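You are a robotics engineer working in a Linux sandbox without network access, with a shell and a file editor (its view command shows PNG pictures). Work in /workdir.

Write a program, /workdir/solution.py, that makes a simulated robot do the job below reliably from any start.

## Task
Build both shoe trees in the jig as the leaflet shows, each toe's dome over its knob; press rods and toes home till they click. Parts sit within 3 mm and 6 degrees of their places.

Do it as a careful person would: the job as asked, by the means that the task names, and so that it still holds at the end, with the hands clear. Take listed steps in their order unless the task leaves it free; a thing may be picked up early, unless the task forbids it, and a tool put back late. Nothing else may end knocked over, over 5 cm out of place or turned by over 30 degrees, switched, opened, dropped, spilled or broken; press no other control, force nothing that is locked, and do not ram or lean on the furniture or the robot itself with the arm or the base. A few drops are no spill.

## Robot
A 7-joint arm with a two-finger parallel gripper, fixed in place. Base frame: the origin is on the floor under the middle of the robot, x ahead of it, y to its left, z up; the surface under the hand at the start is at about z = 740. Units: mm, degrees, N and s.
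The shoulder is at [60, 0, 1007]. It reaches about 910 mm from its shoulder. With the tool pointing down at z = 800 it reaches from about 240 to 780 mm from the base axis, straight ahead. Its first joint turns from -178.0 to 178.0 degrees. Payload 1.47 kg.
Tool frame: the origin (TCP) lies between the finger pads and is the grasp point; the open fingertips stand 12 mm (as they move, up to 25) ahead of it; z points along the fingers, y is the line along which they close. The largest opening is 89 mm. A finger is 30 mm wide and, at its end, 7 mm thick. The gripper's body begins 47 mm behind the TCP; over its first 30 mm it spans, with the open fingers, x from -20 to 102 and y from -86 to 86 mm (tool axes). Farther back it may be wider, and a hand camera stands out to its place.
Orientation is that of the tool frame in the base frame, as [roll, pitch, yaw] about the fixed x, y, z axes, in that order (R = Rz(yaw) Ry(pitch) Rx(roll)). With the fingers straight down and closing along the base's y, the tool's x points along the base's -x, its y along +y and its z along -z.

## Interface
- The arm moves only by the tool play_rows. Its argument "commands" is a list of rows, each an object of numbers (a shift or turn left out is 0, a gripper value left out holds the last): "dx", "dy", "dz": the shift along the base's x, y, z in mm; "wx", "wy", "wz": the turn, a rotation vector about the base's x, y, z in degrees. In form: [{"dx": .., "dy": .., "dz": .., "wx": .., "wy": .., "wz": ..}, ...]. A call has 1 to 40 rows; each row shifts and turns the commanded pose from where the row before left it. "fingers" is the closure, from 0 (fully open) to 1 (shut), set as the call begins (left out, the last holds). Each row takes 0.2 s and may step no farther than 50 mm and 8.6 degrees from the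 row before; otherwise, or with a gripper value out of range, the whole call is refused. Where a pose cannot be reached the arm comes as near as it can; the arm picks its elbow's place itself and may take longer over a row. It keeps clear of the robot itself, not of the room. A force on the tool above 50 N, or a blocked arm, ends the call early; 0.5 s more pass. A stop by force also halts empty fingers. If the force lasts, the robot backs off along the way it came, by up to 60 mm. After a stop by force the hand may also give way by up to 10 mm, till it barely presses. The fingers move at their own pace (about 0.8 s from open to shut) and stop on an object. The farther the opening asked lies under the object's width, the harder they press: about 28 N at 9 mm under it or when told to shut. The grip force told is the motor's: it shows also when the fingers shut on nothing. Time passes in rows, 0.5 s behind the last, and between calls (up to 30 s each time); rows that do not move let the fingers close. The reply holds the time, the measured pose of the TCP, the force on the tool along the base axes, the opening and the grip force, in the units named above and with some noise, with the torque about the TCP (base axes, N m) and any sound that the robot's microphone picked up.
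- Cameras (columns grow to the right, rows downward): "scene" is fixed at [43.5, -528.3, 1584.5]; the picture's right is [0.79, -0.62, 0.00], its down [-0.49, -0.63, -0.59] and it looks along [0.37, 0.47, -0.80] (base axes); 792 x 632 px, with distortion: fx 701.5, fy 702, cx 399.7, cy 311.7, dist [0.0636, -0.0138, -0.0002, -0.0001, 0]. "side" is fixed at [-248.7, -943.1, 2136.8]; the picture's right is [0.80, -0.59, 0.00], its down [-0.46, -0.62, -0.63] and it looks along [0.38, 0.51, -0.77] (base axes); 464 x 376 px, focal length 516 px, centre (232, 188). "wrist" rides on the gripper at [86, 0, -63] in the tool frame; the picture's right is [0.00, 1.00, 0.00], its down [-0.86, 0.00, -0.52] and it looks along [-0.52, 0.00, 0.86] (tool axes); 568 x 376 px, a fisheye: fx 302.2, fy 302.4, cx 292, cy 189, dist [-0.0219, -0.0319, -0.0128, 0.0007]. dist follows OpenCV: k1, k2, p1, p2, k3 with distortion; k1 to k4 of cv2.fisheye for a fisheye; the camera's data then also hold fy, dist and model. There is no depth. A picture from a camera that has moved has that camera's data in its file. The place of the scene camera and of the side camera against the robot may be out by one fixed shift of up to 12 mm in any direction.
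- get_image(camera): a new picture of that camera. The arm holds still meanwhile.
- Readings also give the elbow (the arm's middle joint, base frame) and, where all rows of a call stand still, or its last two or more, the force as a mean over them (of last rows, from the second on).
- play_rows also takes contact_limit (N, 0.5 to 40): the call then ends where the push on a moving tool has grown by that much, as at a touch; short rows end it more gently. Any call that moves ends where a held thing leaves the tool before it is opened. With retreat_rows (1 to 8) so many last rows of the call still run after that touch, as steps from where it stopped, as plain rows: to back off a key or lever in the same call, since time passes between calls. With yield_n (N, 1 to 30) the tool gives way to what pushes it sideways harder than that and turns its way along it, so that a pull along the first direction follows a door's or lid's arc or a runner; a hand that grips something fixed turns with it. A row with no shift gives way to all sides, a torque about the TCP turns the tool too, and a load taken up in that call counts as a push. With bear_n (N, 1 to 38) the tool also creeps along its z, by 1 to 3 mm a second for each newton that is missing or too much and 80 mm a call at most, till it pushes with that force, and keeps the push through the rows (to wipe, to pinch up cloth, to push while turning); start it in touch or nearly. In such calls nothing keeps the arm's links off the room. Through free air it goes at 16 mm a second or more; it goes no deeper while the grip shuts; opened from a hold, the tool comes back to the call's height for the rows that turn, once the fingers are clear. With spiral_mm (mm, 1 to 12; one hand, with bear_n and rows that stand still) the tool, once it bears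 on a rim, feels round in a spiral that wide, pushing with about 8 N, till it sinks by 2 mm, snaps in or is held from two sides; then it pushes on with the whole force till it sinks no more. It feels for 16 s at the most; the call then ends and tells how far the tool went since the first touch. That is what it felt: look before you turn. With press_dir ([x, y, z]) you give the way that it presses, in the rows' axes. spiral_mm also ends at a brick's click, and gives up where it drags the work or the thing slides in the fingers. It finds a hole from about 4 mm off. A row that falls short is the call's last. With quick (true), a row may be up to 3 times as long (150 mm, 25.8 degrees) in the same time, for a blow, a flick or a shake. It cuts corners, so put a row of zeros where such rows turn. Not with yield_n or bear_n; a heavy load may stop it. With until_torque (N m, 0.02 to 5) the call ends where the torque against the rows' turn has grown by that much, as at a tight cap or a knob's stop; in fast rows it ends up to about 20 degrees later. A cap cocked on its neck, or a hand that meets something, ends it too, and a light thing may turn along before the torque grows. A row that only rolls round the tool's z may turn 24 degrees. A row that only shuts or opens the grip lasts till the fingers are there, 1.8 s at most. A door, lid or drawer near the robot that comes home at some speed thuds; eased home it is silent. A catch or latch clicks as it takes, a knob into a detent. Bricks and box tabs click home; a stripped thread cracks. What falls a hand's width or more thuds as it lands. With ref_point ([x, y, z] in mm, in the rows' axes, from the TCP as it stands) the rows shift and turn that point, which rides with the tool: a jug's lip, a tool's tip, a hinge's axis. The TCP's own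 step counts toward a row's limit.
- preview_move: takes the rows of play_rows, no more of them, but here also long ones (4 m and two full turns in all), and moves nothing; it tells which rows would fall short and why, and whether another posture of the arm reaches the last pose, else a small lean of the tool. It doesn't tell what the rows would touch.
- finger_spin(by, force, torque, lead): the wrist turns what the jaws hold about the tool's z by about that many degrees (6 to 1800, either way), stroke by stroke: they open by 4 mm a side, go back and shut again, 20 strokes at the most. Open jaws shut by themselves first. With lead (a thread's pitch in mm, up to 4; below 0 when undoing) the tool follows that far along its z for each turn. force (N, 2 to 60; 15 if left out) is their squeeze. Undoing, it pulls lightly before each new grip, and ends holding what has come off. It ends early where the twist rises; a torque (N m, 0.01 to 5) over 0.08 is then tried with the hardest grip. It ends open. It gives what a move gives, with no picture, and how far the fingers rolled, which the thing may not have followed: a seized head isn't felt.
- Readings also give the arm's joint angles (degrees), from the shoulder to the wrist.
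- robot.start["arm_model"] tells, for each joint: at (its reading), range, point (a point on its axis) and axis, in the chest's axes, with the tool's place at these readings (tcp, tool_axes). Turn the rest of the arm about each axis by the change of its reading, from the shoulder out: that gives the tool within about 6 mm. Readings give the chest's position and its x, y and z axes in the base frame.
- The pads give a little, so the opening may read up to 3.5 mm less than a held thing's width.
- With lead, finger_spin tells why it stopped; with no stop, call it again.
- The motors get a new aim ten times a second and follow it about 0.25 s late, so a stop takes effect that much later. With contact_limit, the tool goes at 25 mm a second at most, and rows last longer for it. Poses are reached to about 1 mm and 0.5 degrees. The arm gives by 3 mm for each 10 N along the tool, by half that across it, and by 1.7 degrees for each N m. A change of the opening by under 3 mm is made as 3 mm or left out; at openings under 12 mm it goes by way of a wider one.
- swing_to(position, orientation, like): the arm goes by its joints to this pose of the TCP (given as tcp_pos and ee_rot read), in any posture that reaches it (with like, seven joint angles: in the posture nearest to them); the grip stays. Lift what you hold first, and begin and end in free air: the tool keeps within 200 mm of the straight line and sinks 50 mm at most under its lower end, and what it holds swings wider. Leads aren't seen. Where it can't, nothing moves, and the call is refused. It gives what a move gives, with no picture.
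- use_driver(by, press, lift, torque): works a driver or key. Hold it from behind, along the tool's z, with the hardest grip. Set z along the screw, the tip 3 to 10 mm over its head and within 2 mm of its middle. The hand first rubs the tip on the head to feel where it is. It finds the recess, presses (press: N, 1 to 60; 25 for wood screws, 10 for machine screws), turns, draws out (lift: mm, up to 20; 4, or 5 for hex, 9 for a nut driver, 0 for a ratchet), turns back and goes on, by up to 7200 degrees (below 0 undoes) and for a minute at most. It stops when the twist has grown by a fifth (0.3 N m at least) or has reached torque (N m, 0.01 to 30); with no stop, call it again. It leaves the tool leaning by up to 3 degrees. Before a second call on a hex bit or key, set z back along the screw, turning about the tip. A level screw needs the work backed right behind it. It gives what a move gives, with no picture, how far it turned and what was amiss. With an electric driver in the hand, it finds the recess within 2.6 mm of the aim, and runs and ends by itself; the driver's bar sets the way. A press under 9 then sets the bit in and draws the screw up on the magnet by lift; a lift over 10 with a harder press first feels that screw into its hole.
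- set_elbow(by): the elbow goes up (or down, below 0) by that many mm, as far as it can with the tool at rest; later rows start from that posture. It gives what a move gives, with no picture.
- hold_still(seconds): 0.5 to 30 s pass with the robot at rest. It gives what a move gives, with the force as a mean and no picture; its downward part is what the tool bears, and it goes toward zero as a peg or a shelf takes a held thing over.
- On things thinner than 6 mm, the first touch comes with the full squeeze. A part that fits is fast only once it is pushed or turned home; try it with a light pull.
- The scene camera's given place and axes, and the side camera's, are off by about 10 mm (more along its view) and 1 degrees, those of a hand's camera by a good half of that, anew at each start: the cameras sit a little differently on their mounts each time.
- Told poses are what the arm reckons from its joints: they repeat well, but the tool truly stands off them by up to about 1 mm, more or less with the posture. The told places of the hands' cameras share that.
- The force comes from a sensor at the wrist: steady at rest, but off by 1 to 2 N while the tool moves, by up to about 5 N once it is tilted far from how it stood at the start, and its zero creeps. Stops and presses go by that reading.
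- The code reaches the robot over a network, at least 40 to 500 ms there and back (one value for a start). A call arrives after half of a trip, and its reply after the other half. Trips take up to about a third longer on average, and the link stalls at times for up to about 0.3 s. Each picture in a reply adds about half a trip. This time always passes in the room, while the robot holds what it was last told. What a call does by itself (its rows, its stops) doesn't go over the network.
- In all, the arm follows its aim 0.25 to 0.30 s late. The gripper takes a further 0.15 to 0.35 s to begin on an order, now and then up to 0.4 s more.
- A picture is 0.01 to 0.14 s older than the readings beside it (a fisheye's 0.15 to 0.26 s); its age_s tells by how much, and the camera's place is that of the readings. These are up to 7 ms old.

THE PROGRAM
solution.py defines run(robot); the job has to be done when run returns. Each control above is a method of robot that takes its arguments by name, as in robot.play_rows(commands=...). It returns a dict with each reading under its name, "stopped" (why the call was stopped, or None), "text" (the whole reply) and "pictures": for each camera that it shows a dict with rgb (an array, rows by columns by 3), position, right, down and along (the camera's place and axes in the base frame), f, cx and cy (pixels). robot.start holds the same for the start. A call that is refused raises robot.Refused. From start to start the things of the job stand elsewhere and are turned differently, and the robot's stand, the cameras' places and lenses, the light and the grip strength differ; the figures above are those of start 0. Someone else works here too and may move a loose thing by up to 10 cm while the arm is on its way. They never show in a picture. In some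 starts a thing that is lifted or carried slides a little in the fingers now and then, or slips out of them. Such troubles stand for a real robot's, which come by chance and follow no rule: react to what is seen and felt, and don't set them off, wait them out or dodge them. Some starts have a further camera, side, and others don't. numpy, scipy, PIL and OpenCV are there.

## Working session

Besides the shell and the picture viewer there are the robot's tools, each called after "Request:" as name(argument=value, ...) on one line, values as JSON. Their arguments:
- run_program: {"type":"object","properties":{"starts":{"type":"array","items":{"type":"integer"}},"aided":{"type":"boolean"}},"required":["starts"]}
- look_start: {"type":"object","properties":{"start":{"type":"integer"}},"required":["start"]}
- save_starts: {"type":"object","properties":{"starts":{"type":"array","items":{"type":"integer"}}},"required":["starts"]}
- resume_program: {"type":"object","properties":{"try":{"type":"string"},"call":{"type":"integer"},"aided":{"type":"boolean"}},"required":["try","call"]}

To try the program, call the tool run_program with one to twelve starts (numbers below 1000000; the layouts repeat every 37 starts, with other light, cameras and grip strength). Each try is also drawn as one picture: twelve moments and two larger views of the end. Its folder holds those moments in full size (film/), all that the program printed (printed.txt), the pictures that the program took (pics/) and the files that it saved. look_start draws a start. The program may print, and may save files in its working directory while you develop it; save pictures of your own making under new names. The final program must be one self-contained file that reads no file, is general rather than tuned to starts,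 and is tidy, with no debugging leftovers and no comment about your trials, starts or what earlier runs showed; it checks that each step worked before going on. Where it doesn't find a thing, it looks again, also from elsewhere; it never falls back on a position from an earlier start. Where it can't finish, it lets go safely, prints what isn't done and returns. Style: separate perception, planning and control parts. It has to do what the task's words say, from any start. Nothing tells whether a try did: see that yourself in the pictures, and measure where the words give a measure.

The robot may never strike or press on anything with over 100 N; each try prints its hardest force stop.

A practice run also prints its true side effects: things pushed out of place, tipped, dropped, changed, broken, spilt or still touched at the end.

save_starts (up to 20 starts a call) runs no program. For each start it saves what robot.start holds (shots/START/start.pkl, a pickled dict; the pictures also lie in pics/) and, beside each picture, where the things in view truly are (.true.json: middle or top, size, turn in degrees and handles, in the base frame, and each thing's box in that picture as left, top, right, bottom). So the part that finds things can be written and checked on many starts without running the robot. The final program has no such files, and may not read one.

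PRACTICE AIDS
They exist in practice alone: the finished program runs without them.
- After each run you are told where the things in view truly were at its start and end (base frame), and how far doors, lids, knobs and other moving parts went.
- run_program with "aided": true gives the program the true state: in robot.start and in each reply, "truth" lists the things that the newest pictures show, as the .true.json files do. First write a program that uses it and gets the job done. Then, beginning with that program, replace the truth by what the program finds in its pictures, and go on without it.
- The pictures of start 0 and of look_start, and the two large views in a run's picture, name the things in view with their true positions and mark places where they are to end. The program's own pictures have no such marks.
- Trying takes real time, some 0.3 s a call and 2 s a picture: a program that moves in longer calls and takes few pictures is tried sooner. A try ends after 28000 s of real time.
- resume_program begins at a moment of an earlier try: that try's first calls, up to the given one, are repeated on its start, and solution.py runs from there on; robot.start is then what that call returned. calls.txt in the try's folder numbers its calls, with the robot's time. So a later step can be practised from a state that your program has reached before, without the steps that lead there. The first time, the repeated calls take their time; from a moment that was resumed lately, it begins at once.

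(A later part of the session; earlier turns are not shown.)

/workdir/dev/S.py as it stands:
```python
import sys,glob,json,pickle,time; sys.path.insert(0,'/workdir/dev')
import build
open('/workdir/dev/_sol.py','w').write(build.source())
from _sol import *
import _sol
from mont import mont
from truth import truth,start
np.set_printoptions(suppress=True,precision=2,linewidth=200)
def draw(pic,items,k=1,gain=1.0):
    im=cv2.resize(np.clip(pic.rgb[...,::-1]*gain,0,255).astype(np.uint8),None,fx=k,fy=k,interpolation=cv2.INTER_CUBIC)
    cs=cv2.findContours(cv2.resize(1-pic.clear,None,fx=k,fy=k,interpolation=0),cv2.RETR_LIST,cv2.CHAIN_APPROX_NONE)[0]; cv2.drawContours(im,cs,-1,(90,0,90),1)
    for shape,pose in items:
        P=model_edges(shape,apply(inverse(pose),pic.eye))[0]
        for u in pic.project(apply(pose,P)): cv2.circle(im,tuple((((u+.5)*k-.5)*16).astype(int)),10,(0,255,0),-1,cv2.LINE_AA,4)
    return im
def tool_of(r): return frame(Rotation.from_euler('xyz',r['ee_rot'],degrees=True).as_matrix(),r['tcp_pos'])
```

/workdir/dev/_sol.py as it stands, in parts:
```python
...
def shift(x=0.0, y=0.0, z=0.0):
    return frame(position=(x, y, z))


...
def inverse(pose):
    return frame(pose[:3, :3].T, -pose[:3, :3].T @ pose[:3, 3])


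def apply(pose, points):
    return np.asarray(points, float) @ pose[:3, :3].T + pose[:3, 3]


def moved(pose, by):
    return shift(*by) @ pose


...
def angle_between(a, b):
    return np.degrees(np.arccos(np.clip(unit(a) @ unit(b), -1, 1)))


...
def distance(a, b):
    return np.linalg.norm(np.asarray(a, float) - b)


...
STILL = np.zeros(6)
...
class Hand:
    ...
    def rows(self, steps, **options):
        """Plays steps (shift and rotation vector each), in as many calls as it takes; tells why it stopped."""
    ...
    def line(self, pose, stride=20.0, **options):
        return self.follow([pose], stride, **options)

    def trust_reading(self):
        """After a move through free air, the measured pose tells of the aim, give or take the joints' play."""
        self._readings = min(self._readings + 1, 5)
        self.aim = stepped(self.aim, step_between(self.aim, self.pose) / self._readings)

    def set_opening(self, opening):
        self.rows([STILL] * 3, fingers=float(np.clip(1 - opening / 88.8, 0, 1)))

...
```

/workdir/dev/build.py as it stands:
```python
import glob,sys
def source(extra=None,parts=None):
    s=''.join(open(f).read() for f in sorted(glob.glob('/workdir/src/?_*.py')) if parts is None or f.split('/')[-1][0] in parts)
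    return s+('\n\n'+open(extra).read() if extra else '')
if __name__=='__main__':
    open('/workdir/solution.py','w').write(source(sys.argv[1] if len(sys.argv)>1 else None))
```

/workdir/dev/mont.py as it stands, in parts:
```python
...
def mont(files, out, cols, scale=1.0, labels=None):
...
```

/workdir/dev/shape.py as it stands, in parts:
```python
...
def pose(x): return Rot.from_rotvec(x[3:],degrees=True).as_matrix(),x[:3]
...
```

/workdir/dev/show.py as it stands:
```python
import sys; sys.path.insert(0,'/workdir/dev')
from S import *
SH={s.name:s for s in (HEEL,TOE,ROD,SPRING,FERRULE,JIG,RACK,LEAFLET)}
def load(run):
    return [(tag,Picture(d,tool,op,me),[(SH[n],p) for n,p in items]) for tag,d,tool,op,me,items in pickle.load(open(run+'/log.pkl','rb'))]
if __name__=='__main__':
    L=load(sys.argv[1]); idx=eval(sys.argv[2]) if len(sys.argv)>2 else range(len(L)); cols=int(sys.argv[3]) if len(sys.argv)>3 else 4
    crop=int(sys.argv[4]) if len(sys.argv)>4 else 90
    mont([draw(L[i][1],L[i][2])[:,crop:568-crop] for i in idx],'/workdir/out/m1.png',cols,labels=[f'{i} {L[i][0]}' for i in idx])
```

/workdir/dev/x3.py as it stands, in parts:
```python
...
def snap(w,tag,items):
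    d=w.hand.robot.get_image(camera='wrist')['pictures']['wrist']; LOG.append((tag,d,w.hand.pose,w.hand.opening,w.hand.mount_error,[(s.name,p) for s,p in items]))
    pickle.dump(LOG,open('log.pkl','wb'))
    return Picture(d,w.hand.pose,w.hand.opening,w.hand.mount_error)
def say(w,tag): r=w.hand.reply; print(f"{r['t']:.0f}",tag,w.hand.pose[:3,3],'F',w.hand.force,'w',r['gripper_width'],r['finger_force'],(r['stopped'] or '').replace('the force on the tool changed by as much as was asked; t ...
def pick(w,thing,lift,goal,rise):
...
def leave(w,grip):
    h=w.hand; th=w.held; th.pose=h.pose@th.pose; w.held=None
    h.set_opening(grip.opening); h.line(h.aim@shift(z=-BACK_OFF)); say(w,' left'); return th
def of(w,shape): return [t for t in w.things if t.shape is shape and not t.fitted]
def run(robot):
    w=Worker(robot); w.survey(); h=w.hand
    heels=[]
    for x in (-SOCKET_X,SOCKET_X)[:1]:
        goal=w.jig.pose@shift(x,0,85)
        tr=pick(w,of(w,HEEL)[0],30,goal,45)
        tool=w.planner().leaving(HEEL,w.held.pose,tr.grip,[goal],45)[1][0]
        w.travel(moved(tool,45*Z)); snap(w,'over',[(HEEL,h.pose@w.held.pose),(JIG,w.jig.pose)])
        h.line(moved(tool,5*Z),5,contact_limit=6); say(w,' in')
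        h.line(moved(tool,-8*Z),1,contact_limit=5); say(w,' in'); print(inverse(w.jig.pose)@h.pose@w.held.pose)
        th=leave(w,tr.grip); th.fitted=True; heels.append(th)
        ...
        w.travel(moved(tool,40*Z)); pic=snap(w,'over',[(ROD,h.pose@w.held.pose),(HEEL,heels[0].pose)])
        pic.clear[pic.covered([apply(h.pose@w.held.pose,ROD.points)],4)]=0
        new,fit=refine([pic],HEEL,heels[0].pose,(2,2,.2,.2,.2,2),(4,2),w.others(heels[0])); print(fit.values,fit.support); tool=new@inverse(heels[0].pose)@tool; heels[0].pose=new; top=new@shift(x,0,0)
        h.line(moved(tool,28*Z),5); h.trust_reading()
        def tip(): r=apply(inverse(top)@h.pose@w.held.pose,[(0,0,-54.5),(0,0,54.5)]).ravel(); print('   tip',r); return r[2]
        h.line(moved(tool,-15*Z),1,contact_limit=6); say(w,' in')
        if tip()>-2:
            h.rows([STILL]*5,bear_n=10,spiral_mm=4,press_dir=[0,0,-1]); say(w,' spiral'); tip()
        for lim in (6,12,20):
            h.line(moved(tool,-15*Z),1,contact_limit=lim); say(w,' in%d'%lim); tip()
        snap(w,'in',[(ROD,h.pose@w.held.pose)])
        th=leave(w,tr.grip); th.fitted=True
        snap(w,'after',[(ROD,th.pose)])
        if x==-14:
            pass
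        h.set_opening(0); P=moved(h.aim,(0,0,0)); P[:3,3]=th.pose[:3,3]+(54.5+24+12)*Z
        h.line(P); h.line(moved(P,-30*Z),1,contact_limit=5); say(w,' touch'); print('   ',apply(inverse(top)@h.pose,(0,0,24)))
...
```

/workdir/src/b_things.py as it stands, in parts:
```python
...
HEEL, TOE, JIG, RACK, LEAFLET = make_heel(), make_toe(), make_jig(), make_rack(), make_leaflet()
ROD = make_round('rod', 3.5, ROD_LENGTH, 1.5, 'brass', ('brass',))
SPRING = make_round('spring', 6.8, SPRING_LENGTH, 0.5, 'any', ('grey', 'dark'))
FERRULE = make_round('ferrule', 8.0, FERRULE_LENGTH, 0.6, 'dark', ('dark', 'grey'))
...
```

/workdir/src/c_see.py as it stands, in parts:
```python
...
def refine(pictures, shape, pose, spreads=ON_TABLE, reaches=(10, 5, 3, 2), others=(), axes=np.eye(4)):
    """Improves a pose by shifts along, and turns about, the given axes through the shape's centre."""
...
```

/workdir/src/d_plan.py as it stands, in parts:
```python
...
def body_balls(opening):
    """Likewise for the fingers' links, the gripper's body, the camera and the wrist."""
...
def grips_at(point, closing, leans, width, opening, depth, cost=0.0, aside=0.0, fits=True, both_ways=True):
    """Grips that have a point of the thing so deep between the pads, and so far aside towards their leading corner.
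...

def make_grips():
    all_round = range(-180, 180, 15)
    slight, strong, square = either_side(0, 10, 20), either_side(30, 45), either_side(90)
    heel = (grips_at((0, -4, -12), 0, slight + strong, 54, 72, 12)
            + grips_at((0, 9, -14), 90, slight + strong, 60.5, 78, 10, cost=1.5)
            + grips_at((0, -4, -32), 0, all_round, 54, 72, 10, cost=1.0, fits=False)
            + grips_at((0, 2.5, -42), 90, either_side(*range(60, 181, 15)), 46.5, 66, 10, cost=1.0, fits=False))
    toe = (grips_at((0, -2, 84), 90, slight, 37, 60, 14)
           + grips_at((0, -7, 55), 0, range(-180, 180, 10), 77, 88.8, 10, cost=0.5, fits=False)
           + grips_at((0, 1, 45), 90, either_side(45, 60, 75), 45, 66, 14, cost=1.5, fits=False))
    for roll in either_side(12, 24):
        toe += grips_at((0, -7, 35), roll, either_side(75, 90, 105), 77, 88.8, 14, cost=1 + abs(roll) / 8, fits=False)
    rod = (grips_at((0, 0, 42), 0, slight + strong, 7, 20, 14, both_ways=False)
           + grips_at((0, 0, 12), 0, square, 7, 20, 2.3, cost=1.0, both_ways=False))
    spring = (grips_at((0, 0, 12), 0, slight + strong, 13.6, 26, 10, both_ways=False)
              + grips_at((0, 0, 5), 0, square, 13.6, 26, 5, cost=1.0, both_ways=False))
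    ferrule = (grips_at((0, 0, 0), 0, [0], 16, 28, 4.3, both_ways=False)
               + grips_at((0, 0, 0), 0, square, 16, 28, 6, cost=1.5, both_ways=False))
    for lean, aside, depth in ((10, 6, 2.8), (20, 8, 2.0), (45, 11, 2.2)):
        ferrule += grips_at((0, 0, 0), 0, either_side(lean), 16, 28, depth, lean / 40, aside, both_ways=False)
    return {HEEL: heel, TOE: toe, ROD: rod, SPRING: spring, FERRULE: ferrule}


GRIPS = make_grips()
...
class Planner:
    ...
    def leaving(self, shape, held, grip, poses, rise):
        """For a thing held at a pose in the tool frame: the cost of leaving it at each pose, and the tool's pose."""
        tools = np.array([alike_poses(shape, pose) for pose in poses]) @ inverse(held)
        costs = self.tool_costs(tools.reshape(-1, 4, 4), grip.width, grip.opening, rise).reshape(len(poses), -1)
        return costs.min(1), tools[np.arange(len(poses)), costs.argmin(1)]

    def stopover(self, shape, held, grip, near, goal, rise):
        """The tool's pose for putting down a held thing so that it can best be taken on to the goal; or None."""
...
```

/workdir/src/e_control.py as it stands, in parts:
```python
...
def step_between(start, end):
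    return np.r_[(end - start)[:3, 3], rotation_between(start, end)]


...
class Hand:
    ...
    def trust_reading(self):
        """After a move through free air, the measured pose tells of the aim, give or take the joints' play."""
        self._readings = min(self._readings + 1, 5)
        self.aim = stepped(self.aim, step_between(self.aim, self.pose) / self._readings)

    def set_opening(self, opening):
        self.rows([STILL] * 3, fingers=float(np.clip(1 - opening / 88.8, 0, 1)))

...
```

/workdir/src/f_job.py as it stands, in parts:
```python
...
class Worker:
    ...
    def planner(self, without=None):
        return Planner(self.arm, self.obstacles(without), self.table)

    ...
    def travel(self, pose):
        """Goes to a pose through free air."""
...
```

```bash
cd /workdir && python3 - <<'E'
p='dev/x3.py'; s=open(p).read()
a=s.index("        for lim in (6,12,20):")
s=s[:a]+'''        if x==14:
            h.rows([STILL]*8,bear_n=20,press_dir=[0,0,-1]); say(w,' bear20'); tip()
            h.line(moved(h.pose,0*Z)); say(w,' relax')
        th=leave(w,tr.grip); th.fitted=True; th.pose=goal; rods.append(th)
        if x==-14:
            h.set_opening(0); P=h.aim.copy(); P[:3,3]=th.pose[:3,3]+(54.5+24+12)*Z
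            h.line(P); h.line(moved(P,-30*Z),1,contact_limit=5); say(w,' touch'); print('   ',apply(inverse(top)@h.pose,(0,0,24)))
            for lim in (38,):
                h.rows([STILL]*8,bear_n=lim); say(w,' bear%d'%lim); print('   ',apply(inverse(top)@h.pose,(0,0,24)))
            h.line(moved(h.pose,10*Z),3); say(w,' off'); print('   ',apply(inverse(top)@h.pose,(0,0,24)))
            h.line(moved(P,50*Z))
        snap(w,'pressed',[(ROD,th.pose)])
    for shape,z,lift,rise in ((SPRING,22.5,50,92),(FERRULE,51,25,47)):
      for x in (-14,14):
        top=heels[0].pose@shift(x,0,0); goal=top@shift(z=z)
        tr=pick(w,of(w,shape)[0],lift,goal,rise)
        tool=w.planner().leaving(shape,w.held.pose,tr.grip,[goal],rise)[1][0]
        w.travel(moved(tool,rise*Z)); pic=snap(w,'over',[(shape,h.pose@w.held.pose),(HEEL,heels[0].pose)]+[(ROD,r.pose) for r in rods])
        h.line(moved(tool,(rise-20)*Z),1,contact_limit=4); say(w,' on'); print('   ',(inverse(goal)@h.pose@w.held.pose)[:3,3])
        if not h.reply['stopped']:
            h.line(moved(tool,4*Z),5,contact_limit=4); say(w,' in'); h.line(moved(tool,-4*Z),1,contact_limit=3); say(w,' in'); print('   ',(inverse(goal)@h.pose@w.held.pose)[:3,3])
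        th=leave(w,tr.grip); th.fitted=True; th.pose=goal
        snap(w,'after',[(shape,th.pose)])
    toe=of(w,TOE)[0]; goal=heels[0].pose@shift(z=57)
    stack=[t for t in w.things if t.fitted]
    for k in range(3):
        near=toe.centre
        tr=pick(w,toe,30,goal,36)
        if tr.final: break
        tool=w.planner().stopover(TOE,toe.pose,tr.grip,near,goal,36); print('stop',(tool@toe.pose)[:3,2:].T,tool[:3,2])
        w.travel(moved(tool,30*Z)); snap(w,'over',[(TOE,h.pose@toe.pose)])
        h.line(moved(tool,5*Z),5,contact_limit=5); h.line(moved(tool,-5*Z),1,contact_limit=4); say(w,' put'); print((h.pose@toe.pose)[:3,3])
        leave(w,tr.grip); snap(w,'after',[(TOE,toe.pose)])
    tool=w.planner().leaving(TOE,w.held.pose,tr.grip,[goal],36)[1][0]
    w.travel(moved(tool,36*Z)); pic=snap(w,'over',[(TOE,h.pose@w.held.pose),(HEEL,heels[0].pose)]+[(ROD,r.pose) for r in rods])
    for lim in (5,5,10,15,22):
        h.line(moved(tool,-30*Z),1,contact_limit=lim); say(w,' in%d'%lim); print('   ',(inverse(heels[0].pose)@h.pose@w.held.pose)[:3,3])
    h.rows([STILL]*8,bear_n=38); say(w,' bear'); print('   ',(inverse(heels[0].pose)@h.pose@w.held.pose)[:3,3])
    h.line(moved(h.pose,0*Z)); say(w,' relax')
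    snap(w,'in',[(TOE,h.pose@w.held.pose)])
    leave(w,tr.grip); snap(w,'after',[(TOE,toe.pose)])
'''
s=s.replace("    heels=[]","    heels=[]; rods=[]")
open(p,'w').write(s)
E
python3 dev/build.py dev/x3.py
```

```text
(no output)
```

Request:
run_program(starts=[4])

```text
start 4: the program crashed; ended at 176 s after 83 calls; force stops 0; side effects: none; picture: runs/012_start4/film.png
truly, at the start (base frame, mm): heel block middle [208.0, 518.0, 775.0], turned -43.0 degrees; coil spring middle [538.0, 172.0, 790.0], turned 131.0 degrees; spring ferrule middle [680.0, 185.0, 746.0], turned -17.0 degrees; coil spring middle [564.0, 142.0, 790.0], turned 131.0 degrees; spring ferrule middle [237.0, 287.0, 746.0], turned 175.0 degrees; heel block middle [288.0, 679.0, 775.0], turned -101.0 degrees; coil spring middle [590.0, 112.0, 790.0], turned 131.0 degrees; spring ferrule middle [302.0, 269.0, 746.0], turned -54.0 degrees; coil spring middle [617.0, 82.0, 790.0], turned 131.0 degrees; spring ferrule middle [289.0, 318.0, 746.0], turned -62.0 degrees; brass rod middle [574.0, 204.0, 799.0], turned 131.0 degrees; brass rod middle [600.0, 174.0, 799.0], turned 131.0 degrees; toe block middle [132.0, 405.0, 755.0], turned 11.0 degrees; brass rod middle [626.0, 144.0, 799.0], turned 131.0 degrees; brass rod middle [653.0, 114.0, 799.0], turned 131.0 degrees; toe block middle [86.0, 593.0, 755.0], turned -5.0 degrees
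truly, at the end (base frame, mm): heel block middle [435.0, 330.0, 791.0], turned -45.0 degrees; coil spring middle [537.0, 172.0, 790.0], turned 131.0 degrees; spring ferrule middle [680.0, 185.0, 746.0], turned -17.0 degrees; coil spring middle [564.0, 142.0, 790.0], turned 131.0 degrees; spring ferrule middle [237.0, 287.0, 746.0], turned 175.0 degrees; heel block middle [288.0, 679.0, 775.0], turned -101.0 degrees; coil spring middle [590.0, 112.0, 790.0], turned 131.0 degrees; spring ferrule middle [302.0, 269.0, 746.0], turned -54.0 degrees; coil spring middle [617.0, 82.0, 790.0], turned 131.0 degrees; spring ferrule middle [289.0, 318.0, 746.0], turned -62.0 degrees; brass rod middle [573.0, 204.0, 799.0], turned 131.0 degrees; brass rod middle [600.0, 174.0, 799.0], turned 131.0 degrees; toe block middle [132.0, 405.0, 755.0], turned 11.0 degrees; brass rod middle [432.0, 346.0, 855.0], turned 180.0 degrees; brass rod middle [452.0, 327.0, 855.0], turned 150.0 degrees; toe block middle [86.0, 593.0, 755.0], turned -5.0 degrees
down [652.4 112.5 850.8] F [0.1 0.2 0.4] w 20.1 0.1  {}
96  shut [652.5 112.6 851. ] F [0.1 0.1 0.3] w 6.9 27.5  {'mean force': [0.15, 0.15, 0.42]}
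98  lift [652.1 112.8 886.7] F [ 0.1 -0.3 -0.4] w 6.9 27.7  {}
 held [-1.4  0.2  0.6  0.2 -0.6 -1. ] 0.97 64 [1.3 0.2 1.4 0.3 0.9 2.9]
[-0.2  0.5 -0.   0.  -0.   0.1] 0.9334986124010508
113  in [453.1 325.3 907.1] F [0.  0.3 0.9] w 6.9 27.6 stopped in row 34: TOUCH {}
   tip [  0.1  -0.7 -24.6  -0.1  -0.6  84.4]
117  left [452.1 324.4 981.8] F [ 0.1  0.1 -0.1] w 20.1 0.0  {}
124  touch [452.4 325.5 934.3] F [0.  0.1 0.8] w 0.0 22.1 stopped in row 17: TOUCH {}
    [-0.   0.1 85. ]
127  bear38 [457.7 328.9 932.9] F [-3.  -3.5 38.6] w 0.0 21.8  {'mean force': [-2.78, -2.95, 27.29], 'heard': 'snap'}
    [-1.4 -6.9 83.6]
129  off [456.1 328.2 933.1] F [-0.8 -1.4 23.8] w 0.0 21.9  {}
    [-0.7 -4.9 83.8]
plan rod 0.42 True 7 [ 0.  0. -1.] 0.1
 fit [ 0.5 -0.2 -0.   0.  -0.1  0. ] 0.98 66
143  down [626.3 143.5 850.8] F [-0.2 -0.3 -0.3] w 20.1 0.1  {}
145  shut [626.3 143.6 850.8] F [-0.1  0.3 -0.1] w 6.9 27.9  {'mean force': [-0.03, -0.01, -0.12]}
147  lift [626.3 143.2 886.4] F [-0.1 -0.2 -0.3] w 6.9 27.4  {}
 held [-1.6  0.2  0.2 -0.2 -0.8 -1.1] 0.96 66 [1.2 0.2 1.3 0.3 0.8 2.9]
[-0.8 -0.4 -0.   0.  -0.   0.3] 0.894059051926166
162  in [431.4 345.2 907.2] F [ 1.2 -0.2  0.4] w 6.9 27.4 stopped in row 34: TOUCH {}
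   tip [  0.3  -0.  -24.6   0.1   0.1  84.4]
165  bear20 [432.7 347.2 905.7] F [-2.6 -3.1 19.8] w 6.9 27.7  {'mean force': [-2.18, -2.71, 16.49], 'heard': 'snap'}
   tip [  0.8  -2.6 -26.1   0.6  -2.3  82.9]
166  relax [432.7 347.2 905.6] F [-2.5 -2.8 19.4] w 6.9 27.9  {'mean force': [-2.58, -2.67, 19.31]}
170  left [431.7 344.9 967.9] F [-0.1  0.5 -0.5] w 20.1 0.1  {}
plan spring 1.87 True 13.6 [ 0.  0. -1.] 0.1
Traceback (most recent call last):
  File "solution.py", line 1343, in run
    tr=pick(w,of(w,shape)[0],lift,goal,rise)
  File "solution.py", line 1284, in pick
    h.set_opening(g.opening); w.straighten_arm(); w.travel(tr.tool@shift(z=-BACK_OFF))
                                                  ~~~~~~~~^^^^^^^^^^^^^^^^^^^^^^^^^^^^
  File "solution.py", line 1222, in travel
    raise Trouble(f'the arm did not get there ({stopped})')
<run_path>.Trouble: the arm did not get there (None)
```

```bash
cd /workdir && python3 - <<'E'
p='src/e_control.py'; s=open(p).read()
s=s.replace('''        self._readings = min(self._readings + 1, 5)
''','''        self._readings = min(self._readings + 1, 5) if distance(self.aim[:3, 3], self.pose[:3, 3]) < 1.8 else 1
''')
s=s.replace('''    def set_opening(self''','''    def press(self, force, depth):
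        """Pushes straight down, till a click, the force or the depth, and eases off; tells whether it clicked.

        The arm bends aside under load, so each step also takes the tool back to the line that it began on.
        """
        start, aim, clicked = self.pose, self.aim, False
        for _ in range(40):
            if clicked or self.force[2] > force or start[2, 3] - self.pose[2, 3] > depth:
                break
            step = 0.8 * step_between(self.pose, start)
            step[2] = -np.clip((force + 1 - self.force[2]) / 3, 0.5, 1.8)
            stopped = self.rows([step])
            clicked = 'snap' in self.reply.get('heard', '')
            if stopped:
                break
        self.line(moved(aim, (self.pose[2, 3] - start[2, 3]) * Z), 3)
        return clicked

    def set_opening(self''')
open(p,'w').write(s)
p='dev/x3.py'; s=open(p).read()
s=s.replace("""            h.rows([STILL]*8,bear_n=20,press_dir=[0,0,-1]); say(w,' bear20'); tip()
            h.line(moved(h.pose,0*Z)); say(w,' relax')""","""            print(h.press(20,4)); say(w,' relax'); tip()""")
a=s.index("            for lim in (38,):"); b=s.index("            h.line(moved(P,50*Z))")
s=s[:a]+"            print(h.press(38,4)); say(w,' off'); print('   ',apply(inverse(top)@h.pose,(0,0,24)))\n"+s[b:]
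a=s.index("    for lim in (5,5,10,15,22):"); b=s.index("    snap(w,'in',[(TOE")
s=s[:a]+'''    h.line(moved(tool,-30*Z),1,contact_limit=5); say(w,' in'); print('   ',(inverse(heels[0].pose)@h.pose@w.held.pose)[:3,3])
    rows=h.rows
    def rr(*a,**k): r=rows(*a,**k); say(w,'  p'); return r
    h.rows=rr; print(h.press(38,25)); h.rows=rows; print('   ',(inverse(heels[0].pose)@h.pose@w.held.pose)[:3,3])
'''+s[b:]
open(p,'w').write(s)
E
python3 dev/build.py dev/x3.py
```

```text
(no output)
```

Request:
run_program(starts=[4])

```text
start 4: the program ran to its end; ended at 479 s after 232 calls; force stops 0; side effects: st toe1 is still touched; picture: runs/013_start4/film.png
truly, at the start (base frame, mm): heel block middle [208.0, 518.0, 775.0], turned -43.0 degrees; coil spring middle [538.0, 172.0, 790.0], turned 131.0 degrees; spring ferrule middle [680.0, 185.0, 746.0], turned -17.0 degrees; coil spring middle [564.0, 142.0, 790.0], turned 131.0 degrees; spring ferrule middle [237.0, 287.0, 746.0], turned 175.0 degrees; heel block middle [288.0, 679.0, 775.0], turned -101.0 degrees; coil spring middle [590.0, 112.0, 790.0], turned 131.0 degrees; spring ferrule middle [302.0, 269.0, 746.0], turned -54.0 degrees; coil spring middle [617.0, 82.0, 790.0], turned 131.0 degrees; spring ferrule middle [289.0, 318.0, 746.0], turned -62.0 degrees; brass rod middle [574.0, 204.0, 799.0], turned 131.0 degrees; brass rod middle [600.0, 174.0, 799.0], turned 131.0 degrees; toe block middle [132.0, 405.0, 755.0], turned 11.0 degrees; brass rod middle [626.0, 144.0, 799.0], turned 131.0 degrees; brass rod middle [653.0, 114.0, 799.0], turned 131.0 degrees; toe block middle [86.0, 593.0, 755.0], turned -5.0 degrees
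truly, at the end (base frame, mm): heel block middle [208.0, 518.0, 775.0], turned -43.0 degrees; coil spring middle [537.0, 172.0, 790.0], turned 131.0 degrees; spring ferrule middle [451.0, 326.0, 877.0], turned 35.0 degrees; coil spring middle [564.0, 142.0, 790.0], turned 131.0 degrees; spring ferrule middle [433.0, 347.0, 877.0], turned -50.0 degrees; heel block middle [435.0, 330.0, 791.0], turned -47.0 degrees; coil spring middle [432.0, 347.0, 848.0], turned 149.0 degrees; spring ferrule middle [302.0, 269.0, 746.0], turned -54.0 degrees; coil spring middle [452.0, 326.0, 848.0], turned -32.0 degrees; spring ferrule middle [289.0, 318.0, 746.0], turned -62.0 degrees; brass rod middle [574.0, 204.0, 799.0], turned 131.0 degrees; brass rod middle [600.0, 174.0, 799.0], turned 131.0 degrees; toe block middle [132.0, 405.0, 755.0], turned 11.0 degrees; brass rod middle [432.0, 346.0, 855.0], turned 177.0 degrees; brass rod middle [451.0, 326.0, 855.0], turned -31.0 degrees; toe block middle [448.0, 341.0, 972.0], turned -46.0 degrees
 F [-0.3 -0.1  0.4] w 34.8 27.7 stopped in row 14: TOUCH {}
    [-0.1 -0.1 84.8]
437   p [ 443.8  338.  1003.7] F [0.2 0.3 2. ] w 34.8 28.6  {}
438   p [ 444.8  338.6 1004. ] F [-0.5 -0.4  5.9] w 34.8 27.8  {}
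439   p [ 445.   338.8 1004. ] F [-0.9 -0.8  8.7] w 34.8 28.2  {}
440   p [ 444.8  338.6 1003.9] F [-0.4 -0.4 11. ] w 34.8 27.5  {}
441   p [ 445.1  338.6 1003.8] F [-0.7 -0.9 13.2] w 34.8 27.9  {}
442   p [ 444.8  338.5 1003.8] F [-0.8 -1.  14.6] w 35.1 27.7  {}
443   p [ 444.9  338.5 1003.8] F [-0.8 -0.3 17.3] w 35.1 27.9  {}
444   p [ 445.4  338.2 1003.8] F [-0.7 -1.2 20.3] w 35.1 27.3  {}
445   p [ 445.   338.1 1003.8] F [-0.7 -1.8 23.1] w 35.1 27.9  {}
446   p [ 445.5  338.9 1003.6] F [-0.7 -1.5 24.1] w 35.1 27.8  {}
447   p [ 444.9  338.5 1003.7] F [-0.4 -1.8 26.8] w 35.1 27.4  {}
448   p [ 445.5  339.  1003.2] F [-0.4 -1.6 28.8] w 35.1 27.7  {}
449   p [ 445.6  338.5 1002.9] F [ 0.3 -0.5 31.2] w 35.1 27.8  {}
450   p [ 444.8  339.1 1002.9] F [ 0.8 -0.7 32.2] w 35.1 27.8  {}
451   p [ 445.3  338.8 1002.5] F [ 1.2  0.2 33.9] w 35.7 28.2  {}
452   p [ 445.4  338.9 1002.3] F [ 1.2  0.8 35.9] w 35.7 28.0  {}
453   p [ 445.1  338.7 1001.9] F [ 1.5  0.3 37. ] w 35.7 27.4  {}
454   p [ 445.   338.4 1001.2] F [ 1.3  0.6 36.7] w 35.7 27.7  {}
455   p [ 444.8  338.2 1000.7] F [ 1.4  0.6 36.7] w 36.0 27.8  {}
456   p [ 444.4  338.  1000.1] F [ 1.4  0.3 36.5] w 36.0 27.5  {}
457   p [444.8 338.4 998. ] F [ 1.5  0.7 35.5] w 36.9 27.0  {}
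458   p [444.5 338.2 997.5] F [ 0.9  0.7 36.7] w 36.9 28.0  {}
459   p [444.8 338.3 996.7] F [ 0.3  0.5 36.8] w 37.2 27.4  {}
460   p [444.5 338.2 996. ] F [ 0.8  0.4 36.1] w 37.2 27.4  {}
461   p [444.3 338.6 994.8] F [ 0.4 -0.1 36.2] w 37.5 27.9  {}
462   p [444.8 338.4 993.6] F [ 0.   0.1 36.5] w 38.4 28.1  {}
463   p [444.9 338.6 993.1] F [ 0.1  0.  36.1] w 38.4 27.9  {}
464   p [444.  338.6 991.4] F [ 0.8 -0.6 36.3] w 38.7 27.8  {}
465   p [444.2 338.1 991.3] F [ 0.3 -0.1 36.2] w 38.7 27.5  {}
466   p [445.  338.8 990.1] F [-0.5 -0.5 36.1] w 39.3 27.7  {}
467   p [445.2 338.2 989. ] F [-0.9  0.1 35.9] w 39.6 27.8  {}
468   p [444.4 338.2 988.5] F [-0.2  0.1 36.7] w 39.9 27.4  {}
469   p [444.7 338.1 988.4] F [-0.2  0.3 37.8] w 39.9 27.9  {}
470   p [444.7 339.  988.3] F [ 0.1 -0.1 37.9] w 39.9 27.9  {}
471   p [444.5 338.7 988.3] F [ 0.2  0.2 39. ] w 39.9 27.8  {}
474   p [445.5 339.2 988.2] F [-0.4 -1.1 22.5] w 39.9 27.9  {}
False
    [ 0.2 -1.5 69.1]
479  left [ 442.7  337.7 1046.6] F [-0.4  0.5 -0.2] w 60.0 0.4  {}
```

```bash
cd /workdir && grep -v '^[0-9]*   p ' runs/013_start4/printed.txt | sed -n '24,200p' | grep -v -e ' down' -e ' lift' -e ' left' | cut -c1-130; python3 dev/show.py runs/013_start4 "[13,14,15,16,21,22,23,24,29,30,31,32,33,34,35,36]" 4
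```

```text
   tip [ -0.6  -0.1 -24.8  -0.3  -0.3  84.2]
131  touch [451.3 326.2 934.4] F [-0.2 -0.1  1.2] w 0.0 22.1 stopped in row 17: TOUCH {}
    [ 0.7  1.3 84.8]
True
137  off [451.6 326.1 933.4] F [0.1 0.2 0.4] w 0.0 22.2  {}
    [ 0.4  1.2 83.8]
plan rod 0.56 True 7 [ 0.  0. -1.] 0.1
 fit [ 0.4 -0.1 -0.   0.  -0.   0. ] 0.97 65
155  shut [626.3 143.5 850.8] F [0.2 0.3 0.1] w 6.9 28.0  {'mean force': [0.19, 0.18, 0.07]}
 held [-1.4  0.2  0.1 -0.1 -0.9 -0.8] 0.99 67 [1.2 0.2 1.3 0.3 0.8 2.9]
[-0.3 -0.2 -0.  -0.  -0.  -0.6] 0.8448326080200095
173  in [433.1 346.3 906.9] F [-0.2  0.   0.8] w 6.9 27.9 stopped in row 34: TOUCH {}
   tip [ -0.3  -0.2 -24.9  -0.2  -0.3  84.1]
True
178  relax [432.2 346.  905.7] F [0.3 0.8 0.3] w 6.9 27.7  {}
   tip [  0.2   0.4 -26.1   0.2   0.5  82.9]
plan spring 1.87 True 13.6 [ 0.  0. -1.] 0.1
 fit [-0.3  0.7  0.   0.  -0.  -0. ] 0.79 42
196  shut [615.5  83.  815.8] F [-0.1  0.2  0.6] w 13.5 27.5  {'mean force': [0.11, 0.16, 0.44]}
 held [ 0.1 -0.1  1.2 -0.1 -5.8 -0.2] 0.79 18 [1.4 0.4 1.4 1.  1.4 2.9]
211  on [452.9 325.6 945.3] F [-0.1  0.3  0. ] w 13.5 28.5  {}
    [-0.1  0.2 71.5]
215  in [452.8 325.7 876.7] F [ 0.8 -0.2 -0.1] w 13.5 27.9  {}
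217  in [453.2 325.6 873.3] F [ 0.2 -0.1  0.8] w 13.5 27.7 stopped in row 7: TOUCH {}
    [-0.2 -0.4 -0.5]
plan spring 1.83 True 13.6 [ 0.  0. -1.] 0.1
 fit [ 0.4 -0.4 -0.   0.   0.1 -0. ] 0.92 50
238  shut [590.8 111.5 815.6] F [0.  0.1 0. ] w 13.5 27.9  {'mean force': [0.12, 0.18, 0.01]}
 held [-0.4 -0.5  0.5 -0.2 -6.4 -0.1] 0.88 16 [1.4 0.4 1.4 1.  1.3 3. ]
251  on [433.2 346.  944.9] F [0.1 0.  0.1] w 13.5 28.1  {}
    [-0.3  0.3 71.5]
255  in [433.1 346.  876. ] F [ 0.7 -0.3  0.3] w 13.5 28.0  {}
257  in [433.  346.2 873.4] F [0.4 0.  0.6] w 13.5 27.4 stopped in row 8: TOUCH {}
    [ 0.2 -0.1 -0. ]
plan ferrule 1.7 True 16 [ 0.  0. -1.] 0.1
 fit [ 0.8  0.5 -0.  -0.   0.   2.8] 1.0 30
277  shut [680.3 184.5 765.8] F [ 0.   0.1 -0.3] w 15.6 28.1  {'mean force': [0.18, 0.0, -0.34]}
 held [-0.3  0.5  0.5 -0.   0.7  0. ] 1.0 15 [1.  0.3 1.  2.  4.3 2.9]
289  on [453.3 325.8 922.3] F [ 0.1  0.  -0.1] w 15.6 28.0  {}
    [-0.3 -0.1 25.9]
291  in [452.9 325.6 900. ] F [-0.1  0.5 -0.2] w 15.6 28.1  {}
294  in [453.  326.  896.9] F [-0.5  0.1  0.3] w 15.6 28.1 stopped in row 8: TOUCH {}
    [ 0.1 -0.2  0.5]
plan ferrule 1.98 True 16 [-0. -0. -1.] 0.1
 fit [-0.   0.1 -0.   0.  -0.   1.9] 1.0 29
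311  shut [237.1 286.8 765.5] F [ 0.3  0.3 -0.3] w 15.9 28.0  {'mean force': [0.16, 0.26, -0.48]}
 held [-0.3 -0.1  0.5 -0.   0.7  0.1] 1.0 14 [1.  0.4 1.  2.  4.3 2.9]
327  on [433.2 346.7 922.7] F [ 0.2 -0.1 -0.1] w 15.9 27.6  {}
    [-0.  -0.2 26.5]
329  in [432.8 346.9 900.2] F [ 0.   0.  -0.2] w 15.9 27.7  {}
331  in [433.1 346.9 896.8] F [ 0.  -0.4  0.6] w 15.9 28.1 stopped in row 7: TOUCH {}
    [ 0.2 -0.4  0.6]
plan toe 7.83 False 77 [-0.1  0.1 -1. ] 1.0
 fit [-0.  -0.2  0.3  0.4  1.2  0.3] 0.98 312
351  shut [ 88.6 598.3 769.9] F [ 0.  -0.3 -0.1] w 75.9 27.4  {'mean force': [-0.02, -0.01, 0.13]}
 held [ 0.5  0.   0.4  0.1 -0.1  0. ] 0.97 386 [0.1 0.  0.1 0.2 0.1 0.1]
stop [[ -1.    0.2  -0.2]
 [119.7 589.4 773.5]] [ 0.1 -0.  -1. ]
365  put [ 65.5 600.  771.4] F [0.3 0.4 0.2] w 75.9 28.0 stopped in row 11: TOUCH {}
[120.  590.5 772.7]
plan toe 4.32 False 77 [ 0.5 -0.1 -0.8] 1.0
 fit [-0.4 -1.7 -0.9  6.2 -1.1 -0.5] 0.93 274
385  shut [ 62.2 597.9 769.5] F [-0.1 -0.2  0. ] w 76.5 27.3  {'mean force': [-0.21, -0.08, 0.1]}
 held [ 0.1  1.1  0.5 -0.1 -0.  -0.2] 0.91 156 [0.2 0.1 0.2 0.2 0.1 0.3]
stop [[  0.    0.    1. ]
 [ 59.  597.6 740. ]] [ 0.3  0.9 -0.3]
401  put [ 54.4 587.6 796.8] F [-0.3  0.3  0.4] w 76.5 27.9 stopped in row 9: TOUCH {}
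[ 58.9 598.2 740. ]
plan toe 0.0 True 37 [-0. -0. -1.] 0.1
 fit [-0.6  0.  -0.3 -0.3 -0.4 -0.5] 0.99 166
422  shut [ 57.1 597.  833.3] F [0.1 0.4 0.3] w 35.7 27.7  {'mean force': [0.11, 0.15, 0.2]}
 held [ 0.1  0.4  0.4  0.  -0.2 -0.4] 0.92 138 [0.8 0.2 0.8 0.1 0.8 0.7]
436  in [ 444.7  338.3 1003.9] F [-0.3 -0.1  0.4] w 34.8 27.7 stopped in row 14: TOUCH {}
    [-0.1 -0.1 84.8]
False
    [ 0.2 -1.5 69.1]
```

View /workdir/out/m1.png

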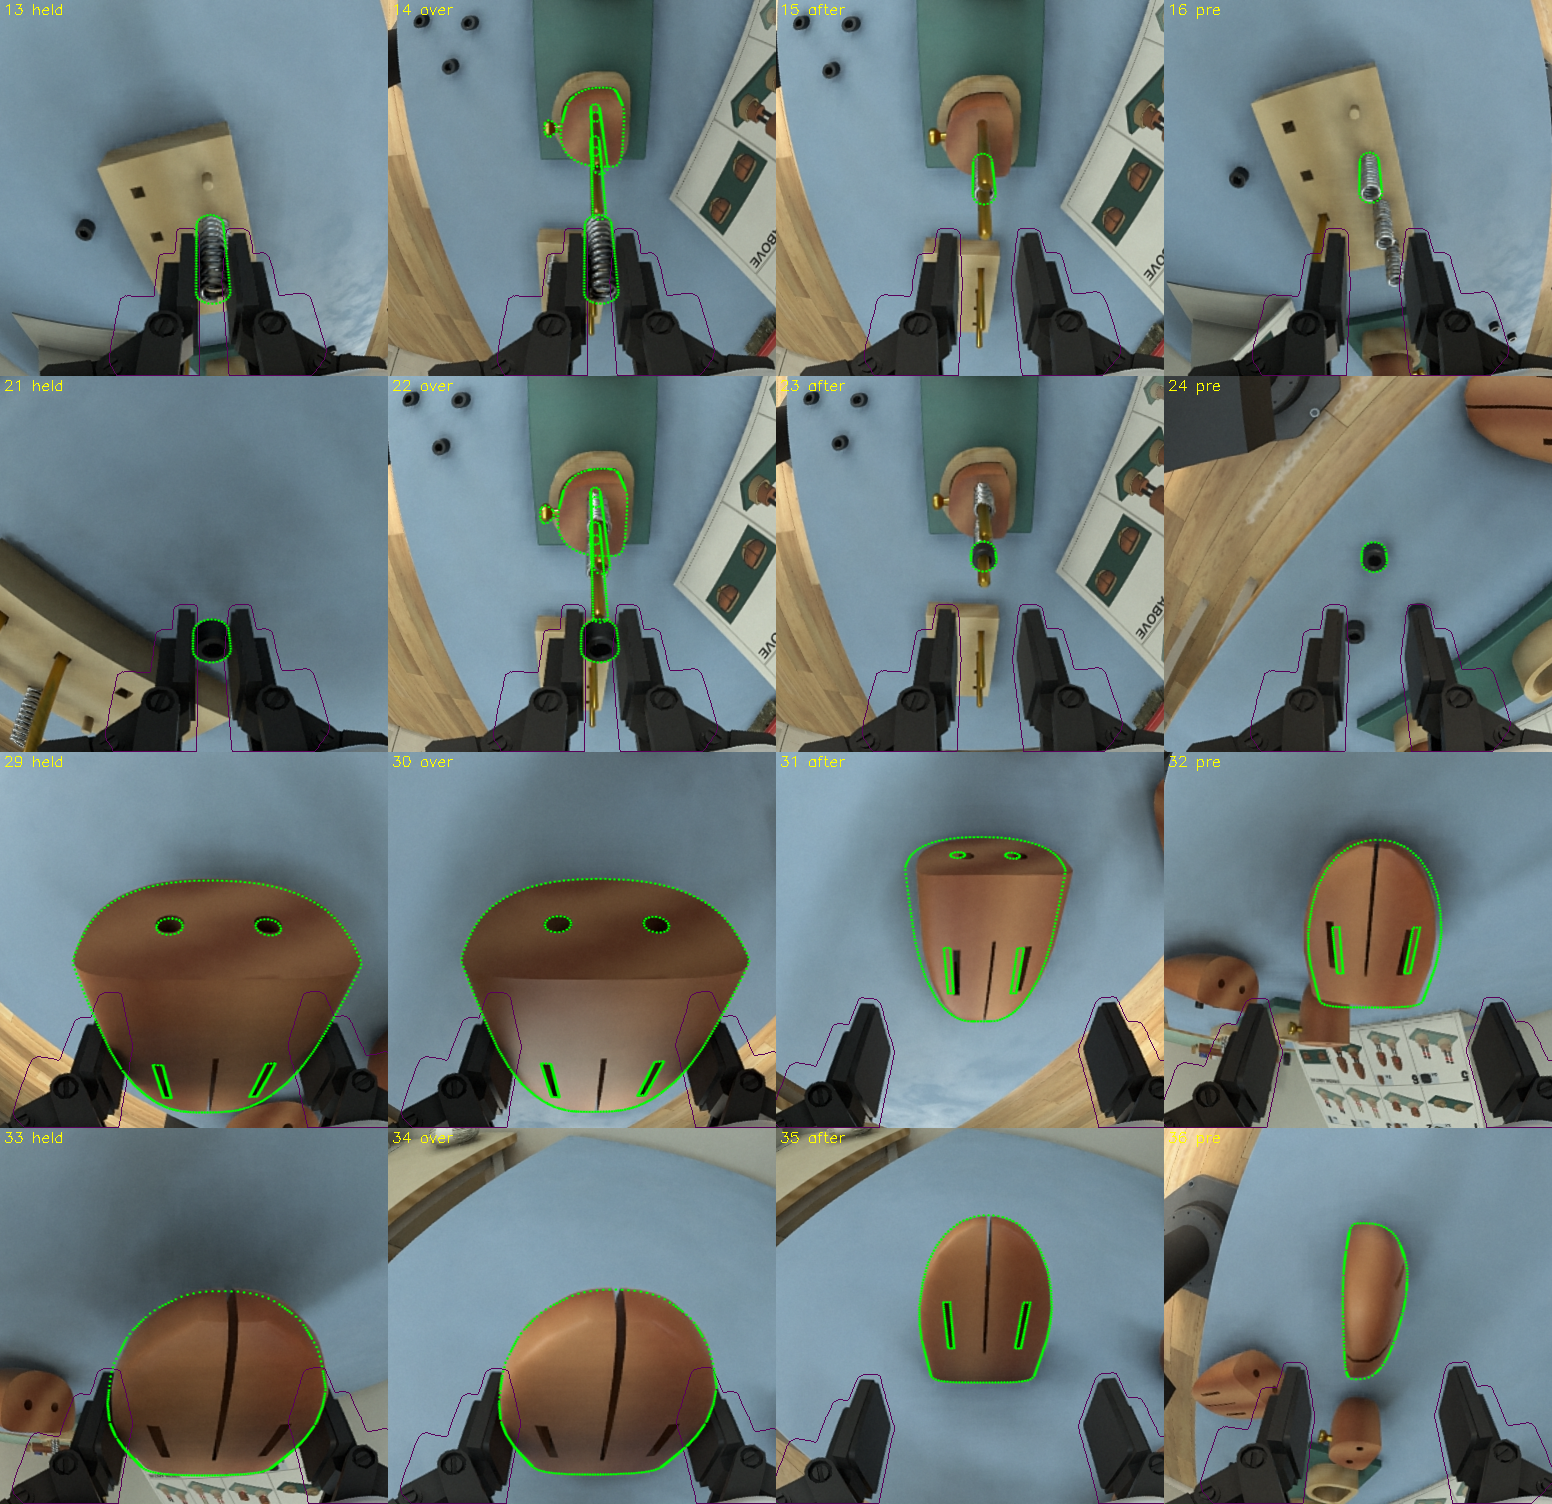

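```bash
cd /workdir && python3 - <<'E'
import sys; sys.path.insert(0,'dev')
from show import *
L=load('runs/013_start4')
ims=[]
for i in (36,37,38,39):
    im=draw(L[i][1],L[i][2],2,1.5)[100:752,380:800]
    ims.append(im)
mont(ims,'out/m1.png',4)
for i in (37,38,39):
    tag,pic,it=L[i]; 
    new,fit=refine([pic],TOE,it[0][1],(3,2,6,3,4,3),(8,4,2),axes=pic.tool); print(fit.values,fit.spread,fit.support,(inverse(pic.tool)@new)[:3,3],(inverse(L[38][2][1][1])@new)[:3].ravel())
E
```

```text
[-0.05  0.45  0.44 -0.   -0.06 -0.46] [0.91 0.25 0.85 0.13 0.84 0.78] 0.9212219876265492 [-0.22  2.55 93.61] [ -0.9    0.43   0.01 455.81  -0.43  -0.9    0.01  92.12   0.01   0.     1.   -55.69]
[-0.66 -0.27  1.43  3.19  0.54 -0.01] [0.67 0.08 0.28 0.13 0.69 0.36] 0.9261455386121306 [-0.23 -1.46 94.74] [ 1.    0.    0.01  0.11 -0.    1.    0.06 -3.19 -0.01 -0.06  1.   91.89]
[-0.03  1.21 -0.81  0.75 -4.41 -5.57] [1.11 0.36 1.15 0.18 0.89 1.15] 0.7364748768861393 [-5.36  3.01 92.48] [ 0.99 -0.09 -0.08  5.35  0.1   1.    0.01 -0.93  0.08 -0.02  1.   70.14]
```

View /workdir/out/m1.png

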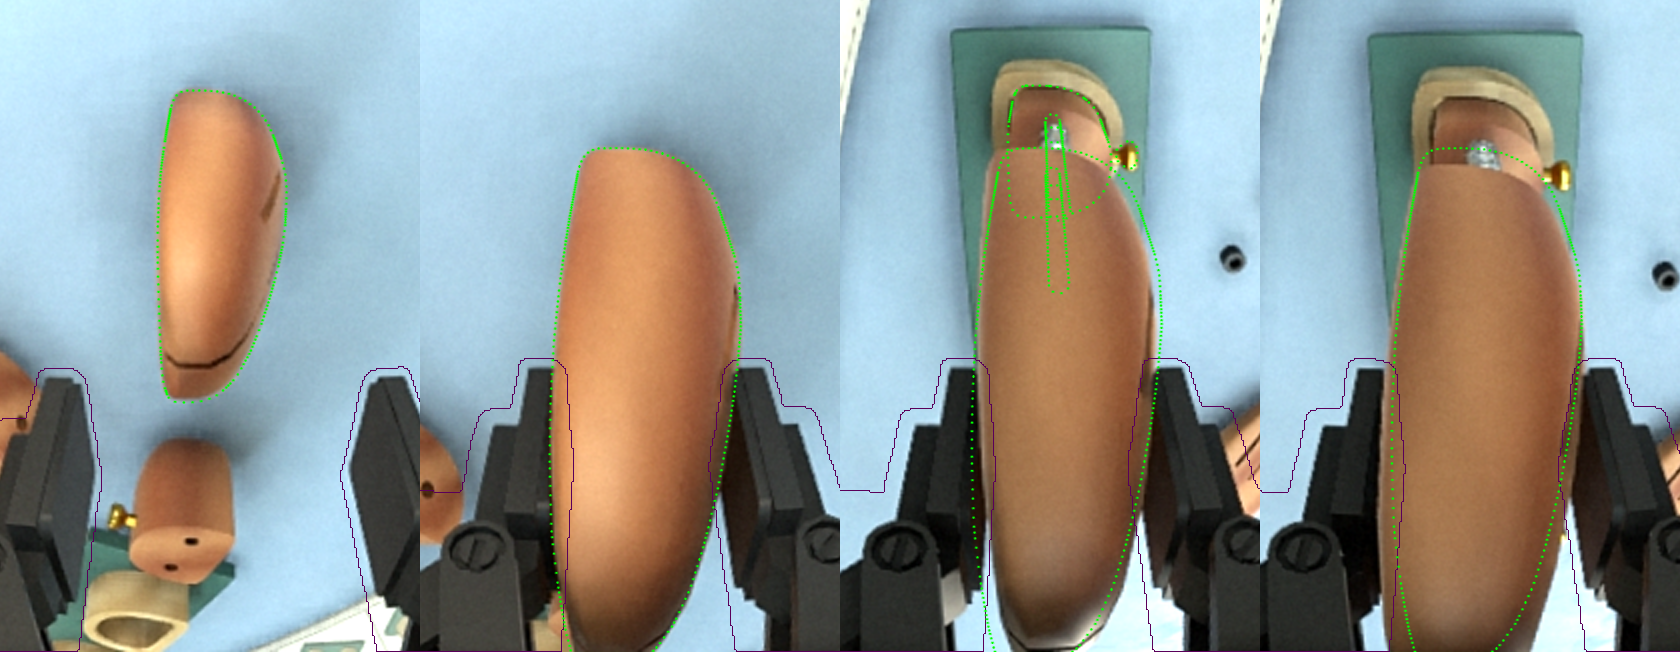

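```bash
cd /workdir && python3 - <<'E'
p='src/d_plan.py'; s=open(p).read()
s=s.replace('''    toe = (grips_at((0, -2, 84), 90, slight, 37, 60, 14)
''','''    toe = (grips_at((0, -8, 76), 0, slight, 74, 88.8, 10)
           + grips_at((0, -7, 60), 0, strong, 76, 88.8, 10)
           + grips_at((0, -2, 84), 90, slight, 37, 60, 14, cost=2.0, fits=False)
''')
s=s.replace('''    return {HEEL: heel, TOE: toe, ROD: rod, SPRING: spring, FERRULE: ferrule}
''','''    return {shape: [grip for grip in grips if leaves_room(shape, grip)]
            for shape, grips in ((HEEL, heel), (TOE, toe), (ROD, rod), (SPRING, spring), (FERRULE, ferrule))}
''')
s=s.replace('''def make_grips():''','''def leaves_room(shape, grip):
    """Whether the gripper's body stays clear of the thing that it holds."""
    balls = body_balls(grip.opening)
    return (np.linalg.norm(apply(grip.pose, balls[:, :3])[:, None] - shape.points, axis=2) - balls[:, 3:]).min() > 3


def make_grips():''')
open(p,'w').write(s)
p='dev/x3.py'; s=open(p).read()
a=s.index("    w.travel(moved(tool,36*Z)); pic=")
s=s[:a]+'''    w.travel(moved(tool,50*Z))
    for k in range(3):
        pic=snap(w,'over',[(TOE,h.pose@w.held.pose),(HEEL,heels[0].pose)]+[(ROD,r.pose) for r in rods])
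        new,fit=refine([pic],TOE,h.pose@w.held.pose,(2,1,3,2,4,3),(6,3,2),axes=h.pose); print(' held',fit.values,round(fit.support,2),fit.edges,fit.spread,h.opening); w.held.pose=inverse(h.pose)@new
        h.robot.hold_still(seconds=4)
    tool=goal@inverse(w.held.pose); h.line(moved(tool,32*Z),5); h.trust_reading()
    h.line(moved(tool,-30*Z),1,contact_limit=5); say(w,' in'); print('   ',(inverse(heels[0].pose)@h.pose@w.held.pose)[:3,3])
    rows=h.rows
    def rr(*a,**k): r=rows(*a,**k); say(w,'  p'); return r
    if (inverse(heels[0].pose)@h.pose@w.held.pose)[2,3]<75:
        h.rows=rr; print(h.press(38,15)); h.rows=rows; print('   ',(inverse(heels[0].pose)@h.pose@w.held.pose)[:3,3])
    snap(w,'in',[(TOE,h.pose@w.held.pose)])
    leave(w,tr.grip); snap(w,'after',[(TOE,toe.pose)])
'''
open(p,'w').write(s)
E
python3 - <<'E'
import sys; sys.path.insert(0,'/workdir/dev')
from S import *
print({k.name:len(v) for k,v in GRIPS.items()}); print([(g.pose[:3,3].round().tolist(),round(angle_between(g.pose[:3,2],-Z))) for g in GRIPS[TOE] if g.fits])
E
python3 dev/build.py dev/x3.py
```

```text
{'heel': 120, 'toe': 132, 'rod': 11, 'spring': 11, 'ferrule': 9}
[([-0.0, -6.0, 82.0], 20), ([-0.0, -7.0, 82.0], 10), ([-0.0, -8.0, 82.0], 0), ([-0.0, -9.0, 82.0], 10), ([-0.0, -10.0, 82.0], 20), ([0.0, -10.0, 82.0], 20), ([0.0, -9.0, 82.0], 10), ([0.0, -8.0, 82.0], 0), ([0.0, -7.0, 82.0], 10), ([0.0, -6.0, 82.0], 20), ([-0.0, -3.0, 64.0], 45), ([-0.0, -4.0, 65.0], 30), ([-0.0, -10.0, 65.0], 30), ([-0.0, -11.0, 64.0], 45), ([0.0, -11.0, 64.0], 45), ([0.0, -10.0, 65.0], 30), ([0.0, -4.0, 65.0], 30), ([0.0, -3.0, 64.0], 45)]
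```

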